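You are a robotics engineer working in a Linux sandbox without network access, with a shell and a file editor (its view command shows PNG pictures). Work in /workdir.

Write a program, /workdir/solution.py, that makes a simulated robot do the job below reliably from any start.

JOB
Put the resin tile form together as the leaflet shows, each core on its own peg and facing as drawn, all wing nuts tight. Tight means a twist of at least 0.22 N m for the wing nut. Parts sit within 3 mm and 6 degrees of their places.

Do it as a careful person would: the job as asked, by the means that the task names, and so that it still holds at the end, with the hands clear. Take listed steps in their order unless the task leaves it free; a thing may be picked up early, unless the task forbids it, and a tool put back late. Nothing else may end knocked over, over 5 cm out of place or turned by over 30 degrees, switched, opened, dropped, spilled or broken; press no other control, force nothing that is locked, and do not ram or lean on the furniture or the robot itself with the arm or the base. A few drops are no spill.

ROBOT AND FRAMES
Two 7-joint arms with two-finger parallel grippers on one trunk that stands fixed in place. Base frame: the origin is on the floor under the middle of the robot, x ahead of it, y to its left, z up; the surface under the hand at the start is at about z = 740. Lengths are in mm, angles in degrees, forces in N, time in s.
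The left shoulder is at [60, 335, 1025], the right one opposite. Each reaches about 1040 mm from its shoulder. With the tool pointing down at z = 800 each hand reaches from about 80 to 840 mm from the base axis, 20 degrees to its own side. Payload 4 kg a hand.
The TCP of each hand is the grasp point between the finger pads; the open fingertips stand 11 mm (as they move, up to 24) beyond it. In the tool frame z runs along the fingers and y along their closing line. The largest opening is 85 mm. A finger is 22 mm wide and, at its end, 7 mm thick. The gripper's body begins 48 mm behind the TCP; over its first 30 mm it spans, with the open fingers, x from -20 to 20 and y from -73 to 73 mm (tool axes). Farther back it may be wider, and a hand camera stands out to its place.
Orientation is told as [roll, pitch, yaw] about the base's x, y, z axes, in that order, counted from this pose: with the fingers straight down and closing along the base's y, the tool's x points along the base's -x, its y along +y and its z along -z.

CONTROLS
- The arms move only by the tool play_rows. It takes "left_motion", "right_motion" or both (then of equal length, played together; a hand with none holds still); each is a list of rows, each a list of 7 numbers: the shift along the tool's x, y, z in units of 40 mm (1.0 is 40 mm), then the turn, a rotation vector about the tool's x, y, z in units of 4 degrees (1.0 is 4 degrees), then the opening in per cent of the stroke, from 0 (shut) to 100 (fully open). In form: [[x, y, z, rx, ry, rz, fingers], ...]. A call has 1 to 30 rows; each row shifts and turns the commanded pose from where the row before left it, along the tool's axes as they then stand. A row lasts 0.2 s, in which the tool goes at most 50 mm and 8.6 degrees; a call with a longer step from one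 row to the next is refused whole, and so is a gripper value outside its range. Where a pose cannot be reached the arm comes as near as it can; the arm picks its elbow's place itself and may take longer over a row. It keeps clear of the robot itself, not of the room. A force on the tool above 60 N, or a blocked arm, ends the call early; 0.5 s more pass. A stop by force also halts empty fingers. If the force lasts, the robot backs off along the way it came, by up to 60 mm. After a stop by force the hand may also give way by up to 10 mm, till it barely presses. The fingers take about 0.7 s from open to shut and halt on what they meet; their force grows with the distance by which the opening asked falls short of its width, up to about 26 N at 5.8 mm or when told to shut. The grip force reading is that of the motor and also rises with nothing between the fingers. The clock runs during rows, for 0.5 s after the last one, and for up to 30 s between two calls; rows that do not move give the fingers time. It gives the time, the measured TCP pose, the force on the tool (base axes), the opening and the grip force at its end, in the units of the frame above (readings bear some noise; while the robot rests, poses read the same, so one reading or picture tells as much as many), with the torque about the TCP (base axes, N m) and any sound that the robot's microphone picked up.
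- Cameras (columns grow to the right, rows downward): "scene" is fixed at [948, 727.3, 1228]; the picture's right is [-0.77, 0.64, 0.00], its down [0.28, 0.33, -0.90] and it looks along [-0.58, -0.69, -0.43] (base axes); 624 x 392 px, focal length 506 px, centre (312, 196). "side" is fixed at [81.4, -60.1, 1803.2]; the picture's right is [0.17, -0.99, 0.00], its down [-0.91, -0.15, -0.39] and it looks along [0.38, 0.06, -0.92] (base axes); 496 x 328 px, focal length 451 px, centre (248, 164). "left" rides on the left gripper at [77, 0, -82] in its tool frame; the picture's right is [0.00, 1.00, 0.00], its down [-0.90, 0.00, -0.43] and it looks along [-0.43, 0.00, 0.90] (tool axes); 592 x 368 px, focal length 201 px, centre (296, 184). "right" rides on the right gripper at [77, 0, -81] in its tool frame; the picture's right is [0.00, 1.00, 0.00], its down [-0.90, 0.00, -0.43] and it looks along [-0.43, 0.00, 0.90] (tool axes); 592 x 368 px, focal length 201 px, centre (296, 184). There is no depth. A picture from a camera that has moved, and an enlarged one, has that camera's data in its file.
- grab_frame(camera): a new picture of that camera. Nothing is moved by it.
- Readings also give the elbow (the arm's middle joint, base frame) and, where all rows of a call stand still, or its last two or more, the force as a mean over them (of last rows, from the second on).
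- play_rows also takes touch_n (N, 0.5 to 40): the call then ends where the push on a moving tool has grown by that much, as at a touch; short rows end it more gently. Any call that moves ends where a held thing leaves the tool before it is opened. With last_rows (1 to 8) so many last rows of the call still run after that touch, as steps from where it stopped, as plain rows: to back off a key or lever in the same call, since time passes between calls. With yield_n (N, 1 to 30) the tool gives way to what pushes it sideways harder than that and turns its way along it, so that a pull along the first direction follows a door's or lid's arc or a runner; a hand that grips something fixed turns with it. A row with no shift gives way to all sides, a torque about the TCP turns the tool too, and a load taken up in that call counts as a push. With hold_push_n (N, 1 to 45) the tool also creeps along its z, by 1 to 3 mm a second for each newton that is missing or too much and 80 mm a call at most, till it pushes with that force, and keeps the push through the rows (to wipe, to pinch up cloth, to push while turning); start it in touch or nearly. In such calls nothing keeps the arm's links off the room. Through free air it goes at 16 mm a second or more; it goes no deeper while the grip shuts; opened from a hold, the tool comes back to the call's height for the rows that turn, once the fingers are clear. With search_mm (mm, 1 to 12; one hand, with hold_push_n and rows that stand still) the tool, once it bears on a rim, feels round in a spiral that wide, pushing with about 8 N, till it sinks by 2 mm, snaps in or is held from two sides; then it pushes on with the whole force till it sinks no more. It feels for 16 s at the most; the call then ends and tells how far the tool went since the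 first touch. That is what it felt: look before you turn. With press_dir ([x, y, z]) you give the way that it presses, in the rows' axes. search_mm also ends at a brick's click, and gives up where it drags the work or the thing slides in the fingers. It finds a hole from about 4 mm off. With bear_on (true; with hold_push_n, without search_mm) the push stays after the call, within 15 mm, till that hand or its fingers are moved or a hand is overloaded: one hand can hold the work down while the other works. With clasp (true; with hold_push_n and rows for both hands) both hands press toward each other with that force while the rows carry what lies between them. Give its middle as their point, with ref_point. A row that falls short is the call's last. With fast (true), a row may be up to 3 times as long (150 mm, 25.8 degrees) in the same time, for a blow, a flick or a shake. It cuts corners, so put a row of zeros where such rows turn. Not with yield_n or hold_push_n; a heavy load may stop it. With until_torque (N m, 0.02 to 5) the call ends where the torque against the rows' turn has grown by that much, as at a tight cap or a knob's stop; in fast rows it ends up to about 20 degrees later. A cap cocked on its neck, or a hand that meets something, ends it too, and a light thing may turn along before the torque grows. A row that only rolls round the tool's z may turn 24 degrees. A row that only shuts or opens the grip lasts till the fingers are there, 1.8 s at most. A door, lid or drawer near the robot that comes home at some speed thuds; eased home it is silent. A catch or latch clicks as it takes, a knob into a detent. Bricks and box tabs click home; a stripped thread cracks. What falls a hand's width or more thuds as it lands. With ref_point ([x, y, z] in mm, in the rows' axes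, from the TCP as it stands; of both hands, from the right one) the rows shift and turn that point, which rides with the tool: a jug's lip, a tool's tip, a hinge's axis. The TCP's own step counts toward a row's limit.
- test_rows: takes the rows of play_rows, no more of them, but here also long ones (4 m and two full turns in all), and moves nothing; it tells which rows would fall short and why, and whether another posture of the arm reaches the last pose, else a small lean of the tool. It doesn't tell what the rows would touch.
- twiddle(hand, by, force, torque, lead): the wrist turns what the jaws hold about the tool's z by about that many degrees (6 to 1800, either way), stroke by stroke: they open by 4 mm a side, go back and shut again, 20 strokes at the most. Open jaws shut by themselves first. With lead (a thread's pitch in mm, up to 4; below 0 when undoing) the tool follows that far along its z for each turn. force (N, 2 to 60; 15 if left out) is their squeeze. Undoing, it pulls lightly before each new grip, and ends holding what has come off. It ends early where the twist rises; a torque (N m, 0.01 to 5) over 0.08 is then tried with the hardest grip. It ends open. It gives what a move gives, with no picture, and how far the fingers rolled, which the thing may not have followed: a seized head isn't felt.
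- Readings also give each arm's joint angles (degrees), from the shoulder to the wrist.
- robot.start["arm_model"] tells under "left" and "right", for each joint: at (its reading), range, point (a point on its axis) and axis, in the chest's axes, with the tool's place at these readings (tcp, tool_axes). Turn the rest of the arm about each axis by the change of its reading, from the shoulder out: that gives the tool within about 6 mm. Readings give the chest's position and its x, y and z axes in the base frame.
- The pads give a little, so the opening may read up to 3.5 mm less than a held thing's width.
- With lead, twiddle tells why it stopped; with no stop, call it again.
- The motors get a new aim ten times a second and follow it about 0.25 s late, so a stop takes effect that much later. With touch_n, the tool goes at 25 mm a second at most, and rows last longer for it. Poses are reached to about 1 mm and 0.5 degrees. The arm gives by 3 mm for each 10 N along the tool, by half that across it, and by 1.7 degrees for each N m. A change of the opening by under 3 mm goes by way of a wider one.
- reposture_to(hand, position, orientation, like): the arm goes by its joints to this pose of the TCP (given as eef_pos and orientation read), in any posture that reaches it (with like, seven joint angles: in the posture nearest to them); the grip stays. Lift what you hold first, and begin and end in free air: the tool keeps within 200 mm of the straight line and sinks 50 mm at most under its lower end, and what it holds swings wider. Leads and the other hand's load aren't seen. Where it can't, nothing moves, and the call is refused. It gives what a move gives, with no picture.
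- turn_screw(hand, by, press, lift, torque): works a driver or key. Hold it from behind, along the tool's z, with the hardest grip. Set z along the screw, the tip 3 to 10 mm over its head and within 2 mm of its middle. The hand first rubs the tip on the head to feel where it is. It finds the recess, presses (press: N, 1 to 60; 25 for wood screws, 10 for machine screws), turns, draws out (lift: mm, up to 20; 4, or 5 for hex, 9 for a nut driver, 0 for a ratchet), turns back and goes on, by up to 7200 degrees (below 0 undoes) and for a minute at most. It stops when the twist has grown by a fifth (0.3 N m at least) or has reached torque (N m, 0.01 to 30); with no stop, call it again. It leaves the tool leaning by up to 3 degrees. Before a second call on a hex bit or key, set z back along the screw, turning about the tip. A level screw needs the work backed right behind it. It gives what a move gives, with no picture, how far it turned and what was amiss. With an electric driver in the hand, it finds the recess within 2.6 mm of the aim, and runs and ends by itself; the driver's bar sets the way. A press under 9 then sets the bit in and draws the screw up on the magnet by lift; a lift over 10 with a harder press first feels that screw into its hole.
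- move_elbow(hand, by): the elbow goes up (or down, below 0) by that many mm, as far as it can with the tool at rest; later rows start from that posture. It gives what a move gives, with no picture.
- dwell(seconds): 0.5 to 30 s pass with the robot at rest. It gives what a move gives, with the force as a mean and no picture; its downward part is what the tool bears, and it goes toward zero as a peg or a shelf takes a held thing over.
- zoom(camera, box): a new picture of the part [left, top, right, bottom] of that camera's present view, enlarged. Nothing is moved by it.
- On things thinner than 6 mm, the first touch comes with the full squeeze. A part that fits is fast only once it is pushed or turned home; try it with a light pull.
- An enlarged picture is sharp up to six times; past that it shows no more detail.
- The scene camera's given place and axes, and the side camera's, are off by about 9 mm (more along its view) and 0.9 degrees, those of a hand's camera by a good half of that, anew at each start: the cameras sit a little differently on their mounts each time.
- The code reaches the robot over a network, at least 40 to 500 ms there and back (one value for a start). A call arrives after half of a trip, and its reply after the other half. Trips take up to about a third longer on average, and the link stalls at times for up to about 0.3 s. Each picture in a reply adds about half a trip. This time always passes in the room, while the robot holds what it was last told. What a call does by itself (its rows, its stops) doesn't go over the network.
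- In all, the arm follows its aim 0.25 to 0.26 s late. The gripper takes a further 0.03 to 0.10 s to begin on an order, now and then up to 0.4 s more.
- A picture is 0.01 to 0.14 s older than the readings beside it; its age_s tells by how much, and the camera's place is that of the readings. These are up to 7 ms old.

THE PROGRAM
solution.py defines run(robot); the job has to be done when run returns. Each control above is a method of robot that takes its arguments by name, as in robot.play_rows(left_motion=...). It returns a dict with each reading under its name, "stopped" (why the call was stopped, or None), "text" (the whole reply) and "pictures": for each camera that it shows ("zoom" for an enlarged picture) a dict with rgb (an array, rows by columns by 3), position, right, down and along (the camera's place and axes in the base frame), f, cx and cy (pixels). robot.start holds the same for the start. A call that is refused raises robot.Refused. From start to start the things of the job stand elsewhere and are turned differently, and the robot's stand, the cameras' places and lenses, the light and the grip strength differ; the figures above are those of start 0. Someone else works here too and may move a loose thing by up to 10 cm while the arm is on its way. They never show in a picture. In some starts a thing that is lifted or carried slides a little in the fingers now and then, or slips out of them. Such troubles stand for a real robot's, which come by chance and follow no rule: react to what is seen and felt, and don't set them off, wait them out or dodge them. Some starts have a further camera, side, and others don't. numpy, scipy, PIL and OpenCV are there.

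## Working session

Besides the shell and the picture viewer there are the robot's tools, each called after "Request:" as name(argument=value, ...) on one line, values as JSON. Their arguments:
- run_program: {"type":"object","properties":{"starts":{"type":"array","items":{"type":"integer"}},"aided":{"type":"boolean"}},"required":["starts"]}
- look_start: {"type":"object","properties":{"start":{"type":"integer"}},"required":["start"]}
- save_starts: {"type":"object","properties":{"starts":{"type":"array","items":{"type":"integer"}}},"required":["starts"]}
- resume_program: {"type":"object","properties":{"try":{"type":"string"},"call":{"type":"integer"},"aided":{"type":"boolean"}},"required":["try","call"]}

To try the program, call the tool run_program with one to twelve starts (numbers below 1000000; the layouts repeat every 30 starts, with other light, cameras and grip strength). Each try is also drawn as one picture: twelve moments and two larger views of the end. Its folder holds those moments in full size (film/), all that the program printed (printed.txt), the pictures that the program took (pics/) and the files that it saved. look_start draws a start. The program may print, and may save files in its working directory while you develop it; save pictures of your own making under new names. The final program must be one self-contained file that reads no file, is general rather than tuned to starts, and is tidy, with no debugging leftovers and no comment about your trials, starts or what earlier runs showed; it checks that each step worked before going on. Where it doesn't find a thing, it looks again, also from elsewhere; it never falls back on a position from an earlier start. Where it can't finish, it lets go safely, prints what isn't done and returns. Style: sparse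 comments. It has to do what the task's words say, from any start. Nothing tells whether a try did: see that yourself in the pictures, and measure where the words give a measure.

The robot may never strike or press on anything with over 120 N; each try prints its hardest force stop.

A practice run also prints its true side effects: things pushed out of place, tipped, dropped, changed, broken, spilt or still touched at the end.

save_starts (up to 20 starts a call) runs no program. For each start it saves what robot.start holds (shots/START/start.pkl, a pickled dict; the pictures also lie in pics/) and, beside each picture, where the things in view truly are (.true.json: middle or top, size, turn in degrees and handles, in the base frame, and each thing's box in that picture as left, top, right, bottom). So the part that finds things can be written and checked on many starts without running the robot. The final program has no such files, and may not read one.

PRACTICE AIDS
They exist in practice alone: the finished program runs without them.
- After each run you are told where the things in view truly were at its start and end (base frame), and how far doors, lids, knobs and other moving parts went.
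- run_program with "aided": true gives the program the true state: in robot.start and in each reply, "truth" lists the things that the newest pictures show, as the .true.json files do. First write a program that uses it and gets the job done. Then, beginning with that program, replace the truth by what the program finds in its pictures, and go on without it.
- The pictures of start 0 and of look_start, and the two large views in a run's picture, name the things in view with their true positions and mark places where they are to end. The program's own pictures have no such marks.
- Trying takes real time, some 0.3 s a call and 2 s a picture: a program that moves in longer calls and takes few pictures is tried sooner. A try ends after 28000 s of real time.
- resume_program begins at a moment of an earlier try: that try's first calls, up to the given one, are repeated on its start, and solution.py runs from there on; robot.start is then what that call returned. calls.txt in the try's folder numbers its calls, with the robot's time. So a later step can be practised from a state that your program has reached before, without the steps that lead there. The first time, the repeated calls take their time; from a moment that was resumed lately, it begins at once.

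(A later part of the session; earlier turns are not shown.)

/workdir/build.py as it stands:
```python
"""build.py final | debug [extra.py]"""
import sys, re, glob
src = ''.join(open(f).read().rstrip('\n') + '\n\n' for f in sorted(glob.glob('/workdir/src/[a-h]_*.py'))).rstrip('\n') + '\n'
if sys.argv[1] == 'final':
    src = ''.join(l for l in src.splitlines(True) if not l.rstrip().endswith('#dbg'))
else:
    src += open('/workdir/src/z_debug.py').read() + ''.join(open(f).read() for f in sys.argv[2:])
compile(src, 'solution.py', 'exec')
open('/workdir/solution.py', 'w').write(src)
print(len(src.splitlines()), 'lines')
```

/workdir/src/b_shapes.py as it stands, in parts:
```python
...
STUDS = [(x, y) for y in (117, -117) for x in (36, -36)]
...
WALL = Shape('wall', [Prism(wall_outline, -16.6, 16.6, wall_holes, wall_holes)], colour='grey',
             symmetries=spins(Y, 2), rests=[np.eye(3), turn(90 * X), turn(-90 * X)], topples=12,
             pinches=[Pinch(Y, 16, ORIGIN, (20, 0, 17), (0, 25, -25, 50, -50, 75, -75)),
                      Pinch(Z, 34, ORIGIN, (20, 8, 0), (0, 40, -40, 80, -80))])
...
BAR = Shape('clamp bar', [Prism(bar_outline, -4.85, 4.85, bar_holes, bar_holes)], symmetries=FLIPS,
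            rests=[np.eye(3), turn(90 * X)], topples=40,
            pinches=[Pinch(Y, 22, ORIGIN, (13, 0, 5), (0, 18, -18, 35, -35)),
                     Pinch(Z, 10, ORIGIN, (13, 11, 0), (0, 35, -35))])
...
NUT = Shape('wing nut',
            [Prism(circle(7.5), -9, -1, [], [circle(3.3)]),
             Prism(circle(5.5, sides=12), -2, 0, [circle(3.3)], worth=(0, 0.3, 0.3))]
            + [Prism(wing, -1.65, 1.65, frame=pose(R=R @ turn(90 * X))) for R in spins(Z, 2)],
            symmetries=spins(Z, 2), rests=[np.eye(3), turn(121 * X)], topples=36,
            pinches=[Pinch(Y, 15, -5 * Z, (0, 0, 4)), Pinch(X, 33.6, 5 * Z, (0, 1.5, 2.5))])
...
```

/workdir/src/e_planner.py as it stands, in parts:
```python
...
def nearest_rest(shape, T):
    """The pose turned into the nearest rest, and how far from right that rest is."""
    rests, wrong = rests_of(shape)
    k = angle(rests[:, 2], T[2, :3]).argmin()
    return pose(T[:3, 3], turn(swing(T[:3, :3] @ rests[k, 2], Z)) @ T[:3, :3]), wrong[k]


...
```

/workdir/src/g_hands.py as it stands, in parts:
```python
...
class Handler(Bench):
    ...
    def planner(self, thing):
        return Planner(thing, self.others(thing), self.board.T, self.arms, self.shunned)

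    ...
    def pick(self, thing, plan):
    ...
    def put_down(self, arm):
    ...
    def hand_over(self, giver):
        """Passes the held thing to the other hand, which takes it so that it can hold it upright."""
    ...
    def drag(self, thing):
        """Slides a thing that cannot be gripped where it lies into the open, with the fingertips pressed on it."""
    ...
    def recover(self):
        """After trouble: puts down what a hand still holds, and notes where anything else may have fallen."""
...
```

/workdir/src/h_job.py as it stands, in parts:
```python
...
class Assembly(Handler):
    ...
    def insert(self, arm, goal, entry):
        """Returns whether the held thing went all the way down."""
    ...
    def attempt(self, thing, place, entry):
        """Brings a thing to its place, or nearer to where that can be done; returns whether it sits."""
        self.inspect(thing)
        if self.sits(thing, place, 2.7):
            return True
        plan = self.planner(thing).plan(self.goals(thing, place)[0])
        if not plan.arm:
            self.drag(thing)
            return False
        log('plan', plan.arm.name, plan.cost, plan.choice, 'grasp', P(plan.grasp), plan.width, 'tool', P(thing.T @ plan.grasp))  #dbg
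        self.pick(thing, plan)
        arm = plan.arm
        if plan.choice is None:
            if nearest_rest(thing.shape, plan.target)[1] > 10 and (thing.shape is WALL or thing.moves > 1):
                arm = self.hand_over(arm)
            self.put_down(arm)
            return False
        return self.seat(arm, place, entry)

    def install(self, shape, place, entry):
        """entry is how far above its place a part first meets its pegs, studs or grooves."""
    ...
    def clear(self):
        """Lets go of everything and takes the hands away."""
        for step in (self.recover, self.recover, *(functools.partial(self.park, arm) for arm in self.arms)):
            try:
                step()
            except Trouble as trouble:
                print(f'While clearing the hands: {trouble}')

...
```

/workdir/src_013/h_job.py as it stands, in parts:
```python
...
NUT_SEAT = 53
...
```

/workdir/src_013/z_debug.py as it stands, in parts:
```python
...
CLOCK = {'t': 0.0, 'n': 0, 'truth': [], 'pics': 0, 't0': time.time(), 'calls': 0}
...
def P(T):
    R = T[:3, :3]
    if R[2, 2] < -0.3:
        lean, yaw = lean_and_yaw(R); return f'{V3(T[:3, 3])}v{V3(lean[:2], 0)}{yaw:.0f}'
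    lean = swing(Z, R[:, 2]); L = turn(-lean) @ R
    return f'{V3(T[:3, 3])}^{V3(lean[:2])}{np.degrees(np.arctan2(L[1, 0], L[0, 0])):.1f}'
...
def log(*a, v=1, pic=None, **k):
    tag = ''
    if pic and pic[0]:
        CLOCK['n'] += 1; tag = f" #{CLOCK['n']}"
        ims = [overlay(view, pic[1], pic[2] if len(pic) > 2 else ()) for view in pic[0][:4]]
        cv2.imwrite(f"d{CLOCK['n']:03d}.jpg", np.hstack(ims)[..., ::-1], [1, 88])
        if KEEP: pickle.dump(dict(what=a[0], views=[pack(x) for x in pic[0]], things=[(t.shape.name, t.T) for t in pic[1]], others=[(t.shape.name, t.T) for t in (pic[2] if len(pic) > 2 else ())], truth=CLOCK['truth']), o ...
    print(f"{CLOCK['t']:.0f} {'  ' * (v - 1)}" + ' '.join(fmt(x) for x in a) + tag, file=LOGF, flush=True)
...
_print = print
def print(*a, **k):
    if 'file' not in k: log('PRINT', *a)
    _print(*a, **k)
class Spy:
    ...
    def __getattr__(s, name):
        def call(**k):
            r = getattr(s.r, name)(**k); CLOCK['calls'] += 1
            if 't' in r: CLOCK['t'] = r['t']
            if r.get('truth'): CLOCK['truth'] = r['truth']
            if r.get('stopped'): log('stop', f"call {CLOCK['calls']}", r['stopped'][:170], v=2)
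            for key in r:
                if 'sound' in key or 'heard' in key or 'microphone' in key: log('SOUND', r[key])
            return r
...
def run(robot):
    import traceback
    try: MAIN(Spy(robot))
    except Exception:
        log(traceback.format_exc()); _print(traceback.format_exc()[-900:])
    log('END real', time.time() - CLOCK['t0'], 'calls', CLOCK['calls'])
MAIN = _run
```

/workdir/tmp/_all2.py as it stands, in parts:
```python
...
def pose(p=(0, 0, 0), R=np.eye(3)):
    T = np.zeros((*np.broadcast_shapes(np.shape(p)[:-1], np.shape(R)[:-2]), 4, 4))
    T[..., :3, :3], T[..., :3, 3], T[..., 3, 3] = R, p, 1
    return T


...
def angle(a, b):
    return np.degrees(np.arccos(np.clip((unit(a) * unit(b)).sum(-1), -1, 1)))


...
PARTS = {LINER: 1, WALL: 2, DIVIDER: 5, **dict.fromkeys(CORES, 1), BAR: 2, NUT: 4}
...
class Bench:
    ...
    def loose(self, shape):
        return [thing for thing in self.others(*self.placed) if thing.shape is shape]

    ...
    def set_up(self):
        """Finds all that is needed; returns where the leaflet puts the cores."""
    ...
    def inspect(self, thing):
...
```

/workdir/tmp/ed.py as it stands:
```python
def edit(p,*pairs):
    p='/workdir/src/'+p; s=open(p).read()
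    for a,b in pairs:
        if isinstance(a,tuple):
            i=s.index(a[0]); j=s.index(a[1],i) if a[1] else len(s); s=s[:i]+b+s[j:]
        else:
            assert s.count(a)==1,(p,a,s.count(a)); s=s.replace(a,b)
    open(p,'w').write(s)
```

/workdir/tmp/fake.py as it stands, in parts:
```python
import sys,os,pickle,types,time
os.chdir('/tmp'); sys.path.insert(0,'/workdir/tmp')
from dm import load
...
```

```bash
cd /workdir && for s in 2 10 11 12 19 15 29; do echo "== $s"; grep "plan.* None\|drag \|put down\|meeting\|cannot" tmp/fake$s.txt | cut -c1-150 | sed -E 's/grasp //; s/^[0-9]+ //' | head -12; done
```

```text
== 2
plan left 25.48 None [0.0 19.3 -6.2]^[60.0 0.0]90.0 33.60 tool [309.8 -229.7 766.0]v[0 -1]15
put down [-140.0 -120.0 -8.5]v[-51 -29]-150 [374.3 -74.0 781.2]v[1 0]120 21.76
plan right 13.07 None [0.0 23.4 5.0]v[-70 -0]-90 33.60 tool [380.2 -84.2 778.8]v[44 26]-60
put down [-140.0 0.0 -2.8]^[0.0 36.0]90.0 [356.0 50.0 785.0]v[-0 -34]-0 3.84
== 10
plan right 17.58 None [-18.6 0.0 -0.0]^[0.0 90.0]180.0 27.60 tool [694.0 -249.2 772.7]v[-0 -0]179
put down [-140.0 -120.0 -0.7]^[-77.9 -45.0]120.0 [372.0 -70.0 787.9]v[0 0]-60 16.50
plan right 6.75 None [-14.5 0.0 17.2]v[0 -40]180 27.60 tool [363.4 -55.1 783.6]v[-43 -25]-60
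put down [-140.0 0.0 6.2]^[-0.0 -4.0]180.0 [385.2 50.0 794.4]v[0 36]-0 2.89
plan right 25.49 None [0.0 19.3 -6.2]^[60.0 -0.0]90.0 33.60 tool [681.7 -91.0 766.0]v[0 1]170
put down [-140.0 -120.0 -8.5]v[51 30]30 [369.7 -66.0 781.2]v[-1 -0]-60 21.77
plan right 12.80 None [0.0 23.4 5.0]v[-70 -0]90 33.60 tool [363.8 -55.8 778.8]v[-44 -26]-60
put down [-140.0 0.0 -2.8]^[-0.0 -36.0]-90.0 [388.0 50.0 785.0]v[0 34]-0 3.84
== 11
plan left 24.40 None [-45.3 -30.2 -0.0]^[-88.6 15.6]-10.0 34 tool [779.9 140.6 778.5]v[-10 0]88
meeting [500.0 0.0 960.0]v[45 -0]170 [460.6 26.6 986.6]v[-45 0]180 [524.6 -45.8 999.6]v[45 -0]170 9.75 [25.0 0.0 -20.4]^[0.0 -0.0]0.0
meeting seen 0.90 (0.00 0.00)
put down [-140.0 60.0 2.1]v[-0 0]-90 [472.0 35.0 792.5]v[-0 0]-90 1.26
plan right 17.71 None [-14.9 14.9 -3.7]^[56.6 56.6]135.0 22 tool [726.5 -497.9 772.3]v[-10 0]88
put down [-140.0 180.0 -3.6]^[-77.9 45.0]105.0 [470.1 126.8 787.5]v[9 -5]-120 16.49
plan right 19.49 None [-10.0 10.0 -5.2]^[49.5 49.5]135.0 29.10 tool [786.0 -155.4 769.1]v[7 -19]-160
put down [-140.0 160.0 0.1]^[-45.0 -77.9]-165.0 [476.5 107.4 784.3]v[10 17]-30 16.76
plan right 8.08 None [-9.1 9.1 15.3]v[-28 -28]135 29.10 tool [458.8 117.6 782.7]v[-25 -43]-30
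put down [-140.0 0.0 5.3]^[0.0 0.0]180.0 [481.1 -59.1 790.6]v[28 28]-45 2.83
plan right 8.47 None [0.0 0.6 29.9]v[-20 0]-90 33.60 tool [764.2 -303.4 779.2]v[-12 -16]-38
put down [-140.0 0.0 -3.6]^[18.0 -0.0]0.0 [472.0 -58.7 795.0]v[-2 0]-90 1.43
== 12
plan left 35.28 None [-25.8 -21.7 0.0]^[-57.9 68.9]-50.0 34 tool [743.6 211.9 775.2]v[-55 13]113
meeting [500.0 -0.0 960.0]v[45 -0]130 [500.0 23.8 983.8]v[-45 -0]180 [532.1 -69.8 975.6]v[45 0]130 10.31 [50.0 0.0 -20.4]^[0.0 -0.0]0.0
meeting seen 0.90 (0.00 0.00)
put down [100.0 20.0 2.1]v[0 -0]90 [662.0 -30.0 792.5]v[0 -0]90 2.23
== 19
plan right 18.49 None [-12.8 22.1 0.0]^[77.9 45.0]-150.0 40.00 tool [690.0 -310.1 774.7]v[0 0]92
put down [-140.0 -20.0 -5.7]^[77.9 -45.0]-60.0 [372.0 80.0 789.9]v[-0 -0]-30 16.62
plan left 14.18 None [-7.6 13.1 25.0]v[-35 -20]120 27.10 tool [359.5 58.4 779.3]v[43 -25]60
put down [-140.0 -60.0 5.3]^[0.0 0.0]-90.0 [385.1 47.6 800.3]v[-20 35]30 3.03
== 15
plan right 15.47 None [17.9 0.0 13.7]v[0 60]180 27.10 tool [553.3 -572.4 767.0]v[30 -4]-98
put down [-140.0 -120.0 5.9]^[3.5 2.0]120.0 [463.6 -205.4 790.8]v[-48 -28]-60 5.31
plan left 15.46 None [50.0 -34.0 0.0]^[-77.9 -45.0]-150.0 10 tool [763.0 178.1 778.1]v[41 -29]-65
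put down [-140.0 100.0 10.5]^[20.0 -34.6]90.0 [495.0 43.7 815.5]v[-25 43]120 5.67
plan right 3.58 None [0.0 2.4 18.8]v[-10 -0]90 33.60 tool [772.7 -483.8 768.1]v[-2 -10]169
put down [-140.0 0.0 -5.5]^[0.0 0.0]-90.0 [474.4 -100.0 783.3]v[0 10]-0 1.21
== 29
plan left 11.98 None [-16.6 0.0 19.9]v[-0 60]-0 22 tool [776.2 402.0 770.5]v[-55 -4]120
put down [-140.0 0.0 21.2]^[40.0 -0.0]90.0 [472.0 74.5 795.8]v[-20 0]90 3.91
plan left 4.07 None [0.0 2.4 18.8]v[-10 -0]-90 33.60 tool [732.5 72.6 783.1]v[6 -8]36
put down [-140.0 0.0 -5.5]^[0.0 0.0]-90.0 [474.4 100.0 783.3]v[0 10]180 1.17
```

```bash
cd /workdir && cat > tmp/x_hard.py <<'E'

def MAIN(robot):
    A = Assembly(robot)
    cores = A.set_up()
    def tilt(t): return angle(t.shape.symmetries[:, 2], t.T[2, :3]).min()
    hard = [t for t in A.things if t.shape in PARTS and t.shape is not NUT and tilt(t) > (20 if t.shape is BAR else 30)]
    for t in hard:
        A.shunned.clear()
        for attempt in range(6):
            log('===== right', t.shape.name, attempt)
            try:
                A.recover(); A.inspect(t)
                if tilt(t) < 4: log('RIGHTED', t.shape.name); break
                plan = A.planner(t).plan(pose([5000, 0, 0])[None])
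                if not plan.arm: A.drag(t); continue
                log('plan', plan.arm.name, plan.cost, 'grasp', P(plan.grasp), plan.width, 'tool', P(t.T @ plan.grasp @ plan.slant), P(plan.slant))
                A.pick(t, plan); arm = plan.arm
                if nearest_rest(t.shape, plan.target)[1] > 10 and (t.shape is WALL or t.moves > 1): arm = A.hand_over(arm)
                A.put_down(arm)
            except Trouble as e:
                log('TROUBLE', e)
                if t not in A.things: break
    for t in A.loose(NUT):
        if tilt(t) > 15: t.moves, t.score = 0.01, 0.9
    count = max(1, sum(tilt(t) > 15 for t in A.loose(NUT)))
    try:
        for x, y in (STUDS[::-1] if len(hard) % 2 else STUDS)[:count]:
            A.install(NUT, pose([x, y, NUT_SEAT]), 13)
    except Trouble as e: print('Stopped', e)
    A.clear()
E
python - <<'E'
import sys; sys.path.insert(0,'/workdir/tmp')
from ed import edit
edit('z_debug.py',("r = getattr(s.r, name)(**k); CLOCK['calls'] += 1","t0 = time.time(); r = getattr(s.r, name)(**k); CLOCK['calls'] += 1; CLOCK[name] = CLOCK.get(name, 0) + time.time() - t0"),
("'calls', CLOCK['calls'])\nMAIN","'calls', CLOCK['calls'], 'cpu', time.process_time(), {k: round(CLOCK.get(k, 0)) for k in ('play_rows', 'test_rows', 'zoom')})\nMAIN"),
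("""def print(*a, **k):
    if 'file' not in k: log('PRINT', *a)
    _print(*a, **k)""","""def print(*a, **k):
    if 'file' not in k: log('PRINT', *a)
    if 'file' in k or 'trying again' not in str(a[0]): _print(*a, **k)"""))
edit('h_job.py',("'tool', P(thing.T @ plan.grasp))","'tool', P(thing.T @ plan.grasp @ plan.slant))"))
E
python build.py debug tmp/x_hard.py; nohup sh -c 'for i in $(seq 60); do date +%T; free -m | sed -n 2p; ps -eo pcpu,rss,cmd --sort=-pcpu | head -4 | cut -c1-100; sleep 120; done' > tmp/mon.txt 2>&1 &
```

```text
2003 lines
```

Request:
run_program(starts=[2,4,5,8,10,11,12,15,19,22,28,29], aided=true)

```text
start 2: the program ran to its end; ended at 519 s after 253 calls; force stops 0; side effects: none; picture: runs/014_start2/film.png
truly, at the start (base frame, mm): floor liner middle [492.0, 365.0, 766.0], turned 0.0 degrees; grooved wall middle [492.0, 245.0, 772.0], turned 0.0 degrees; clamp bar middle [486.0, 473.0, 759.0], turned -159.0 degrees; grooved wall middle [379.0, 73.0, 772.0], turned -81.0 degrees; clamp bar middle [610.0, 525.0, 745.0], turned 49.0 degrees; divider middle [587.0, -155.0, 768.0], turned -90.0 degrees; divider middle [587.0, -197.0, 768.0], turned -90.0 degrees; divider middle [587.0, -239.0, 768.0], turned -90.0 degrees; divider middle [587.0, -281.0, 768.0], turned -90.0 degrees; divider middle [587.0, -323.0, 768.0], turned -90.0 degrees; red triangle core middle [627.0, -27.0, 775.0], turned 39.0 degrees; green round core middle [356.0, -119.0, 775.0], turned 179.0 degrees; yellow diamond core middle [424.0, -245.0, 775.0], turned -166.0 degrees; blue cross core middle [350.0, -369.0, 775.0], turned 144.0 degrees; wing nut middle [315.0, -228.0, 746.0], turned 105.0 degrees; wing nut middle [458.0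, -439.0, 749.0], turned 98.0 degrees
truly, at the end (base frame, mm): floor liner middle [492.0, 365.0, 766.0], turned 0.0 degrees; grooved wall middle [492.0, 245.0, 772.0], turned 0.0 degrees; clamp bar middle [486.0, 473.0, 759.0], turned -159.0 degrees; grooved wall middle [379.0, 73.0, 772.0], turned -81.0 degrees; clamp bar middle [610.0, 525.0, 745.0], turned 49.0 degrees; divider middle [587.0, -155.0, 768.0], turned -90.0 degrees; divider middle [587.0, -197.0, 768.0], turned -90.0 degrees; divider middle [587.0, -239.0, 768.0], turned -90.0 degrees; divider middle [587.0, -281.0, 768.0], turned -90.0 degrees; divider middle [587.0, -323.0, 768.0], turned -90.0 degrees; red triangle core middle [627.0, -27.0, 775.0], turned 39.0 degrees; green round core middle [356.0, -119.0, 775.0], turned 179.0 degrees; yellow diamond core middle [424.0, -245.0, 775.0], turned -166.0 degrees; blue cross core middle [350.0, -369.0, 775.0], turned 144.0 degrees; wing nut middle [548.0, 167.0, 823.0], turned 58.0 degrees; wing nut middle [458.0, -439.0, 749.0], turned 98.0 degrees

start 4: the program ran to its end; ended at 611 s after 412 calls; force stops 0; side effects: none; picture: runs/014_start4/film.png
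truly, at the start (base frame, mm): floor liner middle [492.0, 315.0, 766.0], turned 0.0 degrees; grooved wall middle [492.0, 195.0, 772.0], turned 0.0 degrees; clamp bar middle [478.0, 455.0, 754.0], turned -14.0 degrees; grooved wall middle [492.0, 247.0, 772.0], turned 0.0 degrees; clamp bar middle [668.0, 335.0, 745.0], turned 5.0 degrees; divider middle [587.0, -205.0, 768.0], turned -90.0 degrees; divider middle [587.0, -247.0, 768.0], turned -90.0 degrees; divider middle [587.0, -289.0, 768.0], turned -90.0 degrees; divider middle [587.0, -331.0, 768.0], turned -90.0 degrees; divider middle [587.0, -373.0, 768.0], turned -90.0 degrees; red triangle core middle [600.0, -131.0, 775.0], turned 165.0 degrees; green round core middle [681.0, -460.0, 753.0], turned -179.0 degrees; yellow diamond core middle [315.0, -385.0, 760.0], turned 58.0 degrees; blue cross core middle [355.0, -479.0, 760.0], turned -174.0 degrees; wing nut middle [471.0, -271.0, 764.0], turned 155.0 degrees; wing nut middle [602.0, -53.0, 764.0], turned 126.0 degrees
truly, at the end (base frame, mm): floor liner middle [492.0, 315.0, 766.0], turned 0.0 degrees; grooved wall middle [492.0, 195.0, 772.0], turned 0.0 degrees; clamp bar middle [478.0, 455.0, 754.0], turned -14.0 degrees; grooved wall middle [492.0, 247.0, 772.0], turned 0.0 degrees; clamp bar middle [668.0, 335.0, 745.0], turned 5.0 degrees; divider middle [587.0, -205.0, 768.0], turned -90.0 degrees; divider middle [587.0, -247.0, 768.0], turned -90.0 degrees; divider middle [587.0, -289.0, 768.0], turned -90.0 degrees; divider middle [587.0, -331.0, 768.0], turned -90.0 degrees; divider middle [587.0, -373.0, 768.0], turned -90.0 degrees; red triangle core middle [600.0, -131.0, 775.0], turned 165.0 degrees; green round core middle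 [371.0, 100.0, 775.0], turned -13.0 degrees; yellow diamond core middle [315.0, -385.0, 760.0], turned 58.0 degrees; blue cross core middle [355.0, -479.0, 760.0], turned -174.0 degrees; wing nut middle [471.0, -271.0, 764.0], turned 155.0 degrees; wing nut middle [475.0, -116.0, 823.0], turned -1.0 degrees

start 5: the program ran to its end; ended at 1490 s after 888 calls; force stops 0; side effects: none; picture: runs/014_start5/film.png
truly, at the start (base frame, mm): floor liner middle [642.0, 265.0, 766.0], turned 0.0 degrees; grooved wall middle [642.0, 145.0, 772.0], turned 0.0 degrees; clamp bar middle [517.0, 48.0, 760.0], turned -24.0 degrees; grooved wall middle [642.0, 197.0, 772.0], turned 0.0 degrees; clamp bar middle [681.0, 379.0, 756.0], turned 111.0 degrees; divider middle [737.0, -255.0, 768.0], turned -90.0 degrees; divider middle [737.0, -297.0, 768.0], turned -90.0 degrees; divider middle [737.0, -339.0, 768.0], turned -90.0 degrees; divider middle [737.0, -381.0, 768.0], turned -90.0 degrees; divider middle [737.0, -423.0, 768.0], turned -90.0 degrees; red triangle core middle [768.0, -213.0, 775.0], turned 57.0 degrees; green round core middle [506.0, -38.0, 775.0], turned 75.0 degrees; yellow diamond core middle [499.0, -509.0, 760.0], turned -82.0 degrees; blue cross core middle [800.0, -136.0, 775.0], turned -21.0 degrees; wing nut middle [813.0, -411.0, 752.0], turned 27.0 degrees; wing nut middle [572.0, -254.0, 764.0], turned -73.0 degrees
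truly, at the end (base frame, mm): floor liner middle [642.0, 265.0, 766.0], turned 0.0 degrees; grooved wall middle [642.0, 145.0, 772.0], turned 0.0 degrees; clamp bar middle [517.0, 48.0, 760.0], turned -24.0 degrees; grooved wall middle [642.0, 197.0, 772.0], turned 0.0 degrees; clamp bar middle [619.0, -322.0, 760.0], turned -30.0 degrees; divider middle [738.0, -255.0, 768.0], turned -90.0 degrees; divider middle [738.0, -297.0, 768.0], turned -90.0 degrees; divider middle [738.0, -339.0, 768.0], turned -90.0 degrees; divider middle [738.0, -381.0, 768.0], turned -90.0 degrees; divider middle [738.0, -423.0, 768.0], turned -90.0 degrees; red triangle core middle [768.0, -213.0, 775.0], turned 57.0 degrees; green round core middle [506.0, -38.0, 775.0], turned 75.0 degrees; yellow diamond core middle [499.0, -509.0, 760.0], turned -82.0 degrees; blue cross core middle [800.0, -136.0, 775.0], turned -21.0 degrees; wing nut middle [698.0, -167.0, 823.0], turned -90.0 degrees; wing nut middle [573.0, -254.0, 764.0], turned -73.0 degrees

start 8: the program ran to its end; ended at 767 s after 413 calls; force stops 0; side effects: none; picture: runs/014_start8/film.png
truly, at the start (base frame, mm): floor liner middle [542.0, 365.0, 766.0], turned 0.0 degrees; grooved wall middle [542.0, 245.0, 772.0], turned 0.0 degrees; clamp bar middle [437.0, 514.0, 745.0], turned 75.0 degrees; grooved wall middle [542.0, 297.0, 772.0], turned 0.0 degrees; clamp bar middle [535.0, 455.0, 760.0], turned -23.0 degrees; divider middle [637.0, -155.0, 768.0], turned -90.0 degrees; divider middle [637.0, -197.0, 768.0], turned -90.0 degrees; divider middle [637.0, -239.0, 768.0], turned -90.0 degrees; divider middle [637.0, -281.0, 768.0], turned -90.0 degrees; divider middle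 [637.0, -323.0, 768.0], turned -90.0 degrees; red triangle core middle [658.0, -15.0, 775.0], turned -157.0 degrees; green round core middle [407.0, 50.0, 775.0], turned -170.0 degrees; yellow diamond core middle [671.0, -401.0, 760.0], turned -159.0 degrees; blue cross core middle [376.0, -400.0, 760.0], turned 120.0 degrees; wing nut middle [719.0, -358.0, 746.0], turned -112.0 degrees; wing nut middle [411.0, -201.0, 764.0], turned 149.0 degrees
truly, at the end (base frame, mm): floor liner middle [542.0, 365.0, 766.0], turned 0.0 degrees; grooved wall middle [542.0, 245.0, 772.0], turned 0.0 degrees; clamp bar middle [437.0, 514.0, 745.0], turned 75.0 degrees; grooved wall middle [542.0, 297.0, 772.0], turned 0.0 degrees; clamp bar middle [535.0, 455.0, 760.0], turned -23.0 degrees; divider middle [637.0, -155.0, 768.0], turned -90.0 degrees; divider middle [637.0, -197.0, 768.0], turned -90.0 degrees; divider middle [637.0, -239.0, 768.0], turned -90.0 degrees; divider middle [637.0, -281.0, 768.0], turned -90.0 degrees; divider middle [637.0, -323.0, 768.0], turned -90.0 degrees; red triangle core middle [659.0, -15.0, 775.0], turned -157.0 degrees; green round core middle [407.0, 50.0, 775.0], turned -170.0 degrees; yellow diamond core middle [671.0, -401.0, 760.0], turned -159.0 degrees; blue cross core middle [376.0, -400.0, 760.0], turned 120.0 degrees; wing nut middle [600.0, -65.0, 823.0], turned -89.0 degrees; wing nut middle [528.0, -66.0, 823.0], turned 0.0 degrees

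start 10: the program ran to its end; ended at 923 s after 473 calls; force stops 0; side effects: none; picture: runs/014_start10/film.png
truly, at the start (base frame, mm): floor liner middle [492.0, 365.0, 766.0], turned 0.0 degrees; grooved wall middle [338.0, -7.0, 772.0], turned -77.0 degrees; clamp bar middle [511.0, 489.0, 756.0], turned -146.0 degrees; grooved wall middle [664.0, 123.0, 757.0], turned -92.0 degrees; clamp bar middle [678.0, 360.0, 755.0], turned -70.0 degrees; divider middle [587.0, -155.0, 768.0], turned -90.0 degrees; divider middle [587.0, -197.0, 768.0], turned -90.0 degrees; divider middle [587.0, -239.0, 768.0], turned -90.0 degrees; divider middle [587.0, -281.0, 768.0], turned -90.0 degrees; divider middle [587.0, -323.0, 768.0], turned -90.0 degrees; red triangle core middle [449.0, -352.0, 775.0], turned 9.0 degrees; green round core middle [519.0, -400.0, 760.0], turned 144.0 degrees; yellow diamond core middle [356.0, -233.0, 775.0], turned 33.0 degrees; blue cross core middle [694.0, -250.0, 754.0], turned 179.0 degrees; wing nut middle [677.0, -91.0, 746.0], turned 80.0 degrees; wing nut middle [339.0, -278.0, 764.0], turned -163.0 degrees
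truly, at the end (base frame, mm): floor liner middle [492.0, 365.0, 766.0], turned 0.0 degrees; grooved wall middle [338.0, -7.0, 772.0], turned -77.0 degrees; clamp bar middle [511.0, 489.0, 756.0], turned -146.0 degrees; grooved wall middle [664.0, 123.0, 757.0], turned -92.0 degrees; clamp bar middle [678.0, 360.0, 755.0], turned -70.0 degrees; divider middle [587.0, -155.0, 768.0], turned -90.0 degrees; divider middle [587.0, -197.0, 768.0], turned -90.0 degrees; divider middle [587.0, -239.0, 768.0], turned -90.0 degrees; divider middle [587.0, -281.0, 768.0], turned -90.0 degrees; divider middle [587.0, -323.0, 768.0], turned -90.0 degrees; red triangle core middle [449.0, -352.0, 775.0], turned 9.0 degrees; green round core middle [519.0, -400.0, 760.0], turned 144.0 degrees; yellow diamond core middle [356.0, -233.0, 775.0], turned 33.0 degrees; blue cross core middle [392.0, 53.0, 775.0], turned 0.0 degrees; wing nut middle [547.0, -67.0, 823.0], turned 90.0 degrees; wing nut middle [339.0, -278.0, 764.0], turned -163.0 degrees

start 11: the program ran to its end; ended at 777 s after 463 calls; force stops 0; side effects: none; picture: runs/014_start11/film.png
truly, at the start (base frame, mm): floor liner middle [592.0, 265.0, 766.0], turned 0.0 degrees; grooved wall middle [499.0, -16.0, 772.0], turned -87.0 degrees; clamp bar middle [639.0, 396.0, 755.0], turned 179.0 degrees; grooved wall middle [777.0, 95.0, 748.0], turned -92.0 degrees; clamp bar middle [506.0, 416.0, 745.0], turned 135.0 degrees; divider middle [687.0, -255.0, 768.0], turned -90.0 degrees; divider middle [687.0, -297.0, 768.0], turned -90.0 degrees; divider middle [687.0, -339.0, 768.0], turned -90.0 degrees; divider middle [687.0, -381.0, 768.0], turned -90.0 degrees; divider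 middle [687.0, -423.0, 768.0], turned -90.0 degrees; red triangle core middle [491.0, -194.0, 775.0], turned 45.0 degrees; green round core middle [561.0, -342.0, 775.0], turned 81.0 degrees; yellow diamond core middle [726.0, -501.0, 751.0], turned 178.0 degrees; blue cross core middle [790.0, -153.0, 755.0], turned 110.0 degrees; wing nut middle [647.0, -515.0, 749.0], turned -128.0 degrees; wing nut middle [764.0, -303.0, 749.0], turned 53.0 degrees
truly, at the end (base frame, mm): floor liner middle [592.0, 265.0, 766.0], turned 0.0 degrees; grooved wall middle [499.0, -16.0, 772.0], turned -87.0 degrees; clamp bar middle [639.0, 396.0, 755.0], turned 179.0 degrees; grooved wall middle [715.0, -90.0, 772.0], turned 90.0 degrees; clamp bar middle [506.0, 416.0, 745.0], turned 135.0 degrees; divider middle [687.0, -255.0, 768.0], turned -90.0 degrees; divider middle [687.0, -297.0, 768.0], turned -90.0 degrees; divider middle [687.0, -339.0, 768.0], turned -90.0 degrees; divider middle [687.0, -381.0, 768.0], turned -90.0 degrees; divider middle [687.0, -423.0, 768.0], turned -90.0 degrees; red triangle core middle [491.0, -194.0, 775.0], turned 45.0 degrees; green round core middle [561.0, -342.0, 775.0], turned 81.0 degrees; yellow diamond core middle [553.0, 150.0, 775.0], turned -1.0 degrees; blue cross core middle [472.0, 168.0, 775.0], turned 180.0 degrees; wing nut middle [647.0, -515.0, 749.0], turned -128.0 degrees; wing nut middle [764.0, -303.0, 749.0], turned 53.0 degrees

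start 12: the program ran to its end; ended at 578 s after 362 calls; force stops 0; side effects: none; picture: runs/014_start12/film.png
truly, at the start (base frame, mm): floor liner middle [542.0, 315.0, 766.0], turned 0.0 degrees; grooved wall middle [736.0, 186.0, 756.0], turned 99.0 degrees; clamp bar middle [445.0, 462.0, 745.0], turned -108.0 degrees; grooved wall middle [540.0, 247.0, 772.0], turned 0.0 degrees; clamp bar middle [679.0, 405.0, 760.0], turned -59.0 degrees; divider middle [637.0, -205.0, 768.0], turned -90.0 degrees; divider middle [637.0, -247.0, 768.0], turned -90.0 degrees; divider middle [637.0, -289.0, 768.0], turned -90.0 degrees; divider middle [637.0, -331.0, 768.0], turned -90.0 degrees; divider middle [637.0, -373.0, 768.0], turned -90.0 degrees; red triangle core middle [403.0, -275.0, 775.0], turned 49.0 degrees; green round core middle [721.0, -321.0, 760.0], turned 112.0 degrees; yellow diamond core middle [435.0, -490.0, 760.0], turned 110.0 degrees; blue cross core middle [502.0, -483.0, 760.0], turned -103.0 degrees; wing nut middle [441.0, -50.0, 764.0], turned -21.0 degrees; wing nut middle [694.0, -139.0, 764.0], turned -4.0 degrees
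truly, at the end (base frame, mm): floor liner middle [542.0, 315.0, 766.0], turned 0.0 degrees; grooved wall middle [482.0, -222.0, 772.0], turned 120.0 degrees; clamp bar middle [445.0, 462.0, 745.0], turned -108.0 degrees; grooved wall middle [540.0, 247.0, 772.0], turned 0.0 degrees; clamp bar middle [679.0, 405.0, 760.0], turned -59.0 degrees; divider middle [637.0, -205.0, 768.0], turned -90.0 degrees; divider middle [637.0, -247.0, 768.0], turned -90.0 degrees; divider middle [637.0, -289.0, 768.0], turned -90.0 degrees; divider middle [637.0, -331.0, 768.0], turned -90.0 degrees; divider middle [637.0, -373.0, 768.0], turned -90.0 degrees; red triangle core middle [403.0, -275.0, 775.0], turned 49.0 degrees; green round core middle [721.0, -321.0, 760.0], turned 112.0 degrees; yellow diamond core middle [435.0, -490.0, 760.0], turned 110.0 degrees; blue cross core middle [502.0, -483.0, 760.0], turned -103.0 degrees; wing nut middle [525.0, -117.0, 823.0], turned 0.0 degrees; wing nut middle [694.0, -139.0, 764.0], turned -4.0 degrees

start 15: the program ran to its end; ended at 611 s after 322 calls; force stops 0; side effects: none; picture: runs/014_start15/film.png
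truly, at the start (base frame, mm): floor liner middle [592.0, 215.0, 766.0], turned 0.0 degrees; grooved wall middle [562.0, 141.0, 772.0], turned 0.0 degrees; clamp bar middle [479.0, 305.0, 760.0], turned 155.0 degrees; grooved wall middle [681.0, 369.0, 757.0], turned 18.0 degrees; clamp bar middle [773.0, 233.0, 752.0], turned 14.0 degrees; divider middle [687.0, -305.0, 768.0], turned -90.0 degrees; divider middle [687.0, -347.0, 768.0], turned -90.0 degrees; divider middle [687.0, -389.0, 768.0], turned -90.0 degrees; divider middle [687.0, -431.0, 768.0], turned -90.0 degrees; divider middle [687.0, -473.0, 768.0], turned -90.0 degrees; red triangle core middle [555.0, -558.0, 752.0], turned -46.0 degrees; green round core middle [767.0, -161.0, 760.0], turned 143.0 degrees; yellow diamond core middle [456.0, -398.0, 775.0], turned 21.0 degrees; blue cross core middle [465.0, -585.0, 760.0], turned -59.0 degrees; wing nut middle [658.0, -280.0, 764.0], turned 179.0 degrees; wing nut middle [775.0, -484.0, 749.0], turned 79.0 degrees
truly, at the end (base frame, mm): floor liner middle [592.0, 215.0, 766.0], turned 0.0 degrees; grooved wall middle [562.0, 141.0, 772.0], turned 0.0 degrees; clamp bar middle [479.0, 305.0, 760.0], turned 155.0 degrees; grooved wall middle [681.0, 369.0, 757.0], turned 18.0 degrees; clamp bar middle [508.0, 69.0, 760.0], turned -122.0 degrees; divider middle [687.0, -305.0, 768.0], turned -90.0 degrees; divider middle [687.0, -347.0, 768.0], turned -90.0 degrees; divider middle [687.0, -389.0, 768.0], turned -90.0 degrees; divider middle [687.0, -431.0, 768.0], turned -90.0 degrees; divider middle [687.0, -473.0, 768.0], turned -90.0 degrees; red triangle core middle [471.0, -56.0, 775.0], turned 119.0 degrees; green round core middle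 [767.0, -161.0, 760.0], turned 143.0 degrees; yellow diamond core middle [456.0, -398.0, 775.0], turned 21.0 degrees; blue cross core middle [465.0, -585.0, 760.0], turned -59.0 degrees; wing nut middle [658.0, -280.0, 764.0], turned 179.0 degrees; wing nut middle [775.0, -484.0, 749.0], turned 79.0 degrees

start 19: the program ran to its end; ended at 694 s after 437 calls; force stops 0; side effects: none; picture: runs/014_start19/film.png
truly, at the start (base frame, mm): floor liner middle [492.0, 415.0, 766.0], turned 0.0 degrees; grooved wall middle [492.0, 295.0, 772.0], turned 0.0 degrees; clamp bar middle [370.0, 552.0, 753.0], turned 59.0 degrees; grooved wall middle [512.0, 328.0, 772.0], turned 179.0 degrees; clamp bar middle [612.0, 533.0, 756.0], turned -119.0 degrees; divider middle [587.0, -105.0, 768.0], turned -90.0 degrees; divider middle [587.0, -147.0, 768.0], turned -90.0 degrees; divider middle [587.0, -189.0, 768.0], turned -90.0 degrees; divider middle [587.0, -231.0, 768.0], turned -90.0 degrees; divider middle [587.0, -273.0, 768.0], turned -90.0 degrees; red triangle core middle [690.0, -310.0, 752.0], turned -179.0 degrees; green round core middle [313.0, 111.0, 760.0], turned -26.0 degrees; yellow diamond core middle [369.0, -187.0, 775.0], turned 42.0 degrees; blue cross core middle [349.0, -43.0, 775.0], turned -148.0 degrees; wing nut middle [414.0, 169.0, 764.0], turned -36.0 degrees; wing nut middle [380.0, -370.0, 749.0], turned -16.0 degrees
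truly, at the end (base frame, mm): floor liner middle [492.0, 415.0, 766.0], turned 0.0 degrees; grooved wall middle [492.0, 295.0, 772.0], turned 0.0 degrees; clamp bar middle [370.0, 552.0, 753.0], turned 59.0 degrees; grooved wall middle [512.0, 328.0, 772.0], turned 179.0 degrees; clamp bar middle [612.0, 533.0, 756.0], turned -119.0 degrees; divider middle [587.0, -105.0, 768.0], turned -90.0 degrees; divider middle [587.0, -147.0, 768.0], turned -90.0 degrees; divider middle [587.0, -189.0, 768.0], turned -90.0 degrees; divider middle [587.0, -231.0, 768.0], turned -90.0 degrees; divider middle [587.0, -273.0, 768.0], turned -90.0 degrees; red triangle core middle [371.0, 35.0, 775.0], turned -93.0 degrees; green round core middle [313.0, 111.0, 760.0], turned -26.0 degrees; yellow diamond core middle [369.0, -187.0, 775.0], turned 42.0 degrees; blue cross core middle [349.0, -43.0, 775.0], turned -148.0 degrees; wing nut middle [414.0, 169.0, 764.0], turned -36.0 degrees; wing nut middle [380.0, -370.0, 749.0], turned -16.0 degrees

start 22: the program ran to its end; ended at 796 s after 438 calls; force stops 0; side effects: none; picture: runs/014_start22/film.png
truly, at the start (base frame, mm): floor liner middle [542.0, 265.0, 766.0], turned 0.0 degrees; grooved wall middle [542.0, 145.0, 772.0], turned 0.0 degrees; clamp bar middle [508.0, 410.0, 753.0], turned -43.0 degrees; grooved wall middle [542.0, 197.0, 772.0], turned 0.0 degrees; clamp bar middle [651.0, 389.0, 753.0], turned -109.0 degrees; divider middle [637.0, -255.0, 768.0], turned -90.0 degrees; divider middle [637.0, -297.0, 768.0], turned -90.0 degrees; divider middle [637.0, -339.0, 768.0], turned -90.0 degrees; divider middle [637.0, -381.0, 768.0], turned -90.0 degrees; divider middle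 [637.0, -423.0, 768.0], turned -90.0 degrees; red triangle core middle [384.0, -427.0, 775.0], turned 98.0 degrees; green round core middle [439.0, -81.0, 775.0], turned 45.0 degrees; yellow diamond core middle [443.0, -497.0, 760.0], turned 20.0 degrees; blue cross core middle [491.0, -307.0, 775.0], turned 110.0 degrees; wing nut middle [354.0, -58.0, 746.0], turned -95.0 degrees; wing nut middle [487.0, -229.0, 764.0], turned -84.0 degrees
truly, at the end (base frame, mm): floor liner middle [542.0, 265.0, 766.0], turned 0.0 degrees; grooved wall middle [542.0, 145.0, 772.0], turned 0.0 degrees; clamp bar middle [508.0, 410.0, 753.0], turned -43.0 degrees; grooved wall middle [542.0, 197.0, 772.0], turned 0.0 degrees; clamp bar middle [651.0, 389.0, 753.0], turned -109.0 degrees; divider middle [637.0, -255.0, 768.0], turned -90.0 degrees; divider middle [637.0, -297.0, 768.0], turned -90.0 degrees; divider middle [637.0, -339.0, 768.0], turned -90.0 degrees; divider middle [637.0, -381.0, 768.0], turned -90.0 degrees; divider middle [637.0, -423.0, 768.0], turned -90.0 degrees; red triangle core middle [384.0, -427.0, 775.0], turned 98.0 degrees; green round core middle [439.0, -81.0, 775.0], turned 45.0 degrees; yellow diamond core middle [443.0, -497.0, 760.0], turned 20.0 degrees; blue cross core middle [491.0, -307.0, 775.0], turned 110.0 degrees; wing nut middle [599.0, 66.0, 823.0], turned -91.0 degrees; wing nut middle [487.0, -229.0, 764.0], turned -84.0 degrees

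start 28: the program ran to its end; ended at 1018 s after 545 calls; force stops 0; side effects: none; picture: runs/014_start28/film.png
truly, at the start (base frame, mm): floor liner middle [542.0, 265.0, 766.0], turned 0.0 degrees; grooved wall middle [542.0, 145.0, 772.0], turned 0.0 degrees; clamp bar middle [428.0, 425.0, 745.0], turned -143.0 degrees; grooved wall middle [542.0, 197.0, 772.0], turned 0.0 degrees; clamp bar middle [621.0, 381.0, 751.0], turned 89.0 degrees; divider middle [637.0, -255.0, 768.0], turned -90.0 degrees; divider middle [637.0, -297.0, 768.0], turned -90.0 degrees; divider middle [637.0, -339.0, 768.0], turned -90.0 degrees; divider middle [637.0, -381.0, 768.0], turned -90.0 degrees; divider middle [637.0, -423.0, 768.0], turned -90.0 degrees; red triangle core middle [731.0, -328.0, 748.0], turned 96.0 degrees; green round core middle [361.0, -340.0, 760.0], turned -100.0 degrees; yellow diamond core middle [468.0, -171.0, 775.0], turned -114.0 degrees; blue cross core middle [423.0, -515.0, 755.0], turned -169.0 degrees; wing nut middle [392.0, -168.0, 764.0], turned -77.0 degrees; wing nut middle [654.0, -457.0, 764.0], turned -168.0 degrees
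truly, at the end (base frame, mm): floor liner middle [542.0, 265.0, 766.0], turned 0.0 degrees; grooved wall middle [542.0, 145.0, 772.0], turned 0.0 degrees; clamp bar middle [428.0, 425.0, 745.0], turned -143.0 degrees; grooved wall middle [542.0, 197.0, 772.0], turned 0.0 degrees; clamp bar middle [621.0, 382.0, 751.0], turned 90.0 degrees; divider middle [638.0, -254.0, 768.0], turned -90.0 degrees; divider middle [638.0, -296.0, 768.0], turned -90.0 degrees; divider middle [638.0, -338.0, 768.0], turned -90.0 degrees; divider middle [638.0, -380.0, 768.0], turned -90.0 degrees; divider middle [638.0, -422.0, 768.0], turned -90.0 degrees; red triangle core middle [423.0, -47.0, 775.0], turned 60.0 degrees; green round core middle [361.0, -340.0, 760.0], turned -100.0 degrees; yellow diamond core middle [468.0, -171.0, 775.0], turned -114.0 degrees; blue cross core middle [442.0, -229.0, 775.0], turned 61.0 degrees; wing nut middle [526.0, -165.0, 823.0], turned -91.0 degrees; wing nut middle [655.0, -456.0, 764.0], turned -168.0 degrees

start 29: the program ran to its end; ended at 531 s after 304 calls; force stops 0; side effects: none; picture: runs/014_start29/film.png
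truly, at the start (base frame, mm): floor liner middle [592.0, 415.0, 766.0], turned 0.0 degrees; grooved wall middle [593.0, 336.0, 772.0], turned 14.0 degrees; clamp bar middle [522.0, 488.0, 760.0], turned -90.0 degrees; grooved wall middle [532.0, 565.0, 757.0], turned 166.0 degrees; clamp bar middle [764.0, 417.0, 755.0], turned -160.0 degrees; divider middle [687.0, -105.0, 768.0], turned -90.0 degrees; divider middle [687.0, -147.0, 768.0], turned -90.0 degrees; divider middle [687.0, -189.0, 768.0], turned -90.0 degrees; divider middle [687.0, -231.0, 768.0], turned -90.0 degrees; divider middle [687.0, -273.0, 768.0], turned -90.0 degrees; red triangle core middle [436.0, -67.0, 775.0], turned 152.0 degrees; green round core middle [712.0, -368.0, 760.0], turned -163.0 degrees; yellow diamond core middle [575.0, -123.0, 775.0], turned 7.0 degrees; blue cross core middle [551.0, -370.0, 760.0], turned -55.0 degrees; wing nut middle [604.0, -224.0, 764.0], turned -44.0 degrees; wing nut middle [734.0, 73.0, 764.0], turned -54.0 degrees
truly, at the end (base frame, mm): floor liner middle [592.0, 415.0, 766.0], turned 0.0 degrees; grooved wall middle [593.0, 336.0, 772.0], turned 14.0 degrees; clamp bar middle [522.0, 488.0, 760.0], turned -90.0 degrees; grooved wall middle [532.0, 565.0, 757.0], turned 166.0 degrees; clamp bar middle [474.0, 117.0, 760.0], turned 179.0 degrees; divider middle [687.0, -105.0, 768.0], turned -90.0 degrees; divider middle [687.0, -147.0, 768.0], turned -90.0 degrees; divider middle [687.0, -189.0, 768.0], turned -90.0 degrees; divider middle [687.0, -231.0, 768.0], turned -90.0 degrees; divider middle [687.0, -273.0, 768.0], turned -90.0 degrees; red triangle core middle [436.0, -67.0, 775.0], turned 152.0 degrees; green round core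 middle [712.0, -368.0, 760.0], turned -163.0 degrees; yellow diamond core middle [575.0, -123.0, 775.0], turned 7.0 degrees; blue cross core middle [551.0, -370.0, 760.0], turned -55.0 degrees; wing nut middle [604.0, -224.0, 764.0], turned -44.0 degrees; wing nut middle [649.0, 217.0, 823.0], turned 120.0 degrees
```

```bash
cd /workdir; ls; ls runs | tail -30; wc -l src/*.py; cat tmp/mon.txt | tail -20
```

```text
build.py
lib0.py
lib1.py
pics
runs
shots
solution.py
src
src_013
start0
tmp
012_start0
012_start1
012_start10
012_start11
012_start12
012_start14
012_start15
012_start17
012_start19
012_start2
012_start4
012_start8
013_start0
013_start1
013_start14
013_start17
013_start3
013_start4
014_start10
014_start11
014_start12
014_start15
014_start19
014_start2
014_start22
014_start28
014_start29
014_start4
014_start5
014_start8
    92 src/a_head.py
   240 src/b_shapes.py
   206 src/c_arm.py
   354 src/d_vision.py
   273 src/e_planner.py
   304 src/f_bench.py
   197 src/g_hands.py
   227 src/h_job.py
    74 src/z_debug.py
  1967 total
 1.2     0 [kdamond.0]
20:41:27
Mem:            3987         394        3298          13         524        3592
%CPU   RSS CMD
 1.1     0 [kdamond.0]
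 0.6 15012 /process_api --firecracker-init --addr 0.0.0.0:2024 --max-ws-buffer-size 32768 --block-lo
20:43:27
Mem:            3987         342        3572          13         301        3645
%CPU   RSS CMD
 1.1     0 [kdamond.0]
 0.6 13224 /process_api --firecracker-init --addr 0.0.0.0:2024 --max-ws-buffer-size 32768 --block-lo
20:45:27
Mem:            3987         264        3819          13          54        3722
%CPU   RSS CMD
 0.6 13228 /process_api --firecracker-init --addr 0.0.0.0:2024 --max-ws-buffer-size 32768 --block-lo
 0.0     0 [kworker/0:2-events]
```

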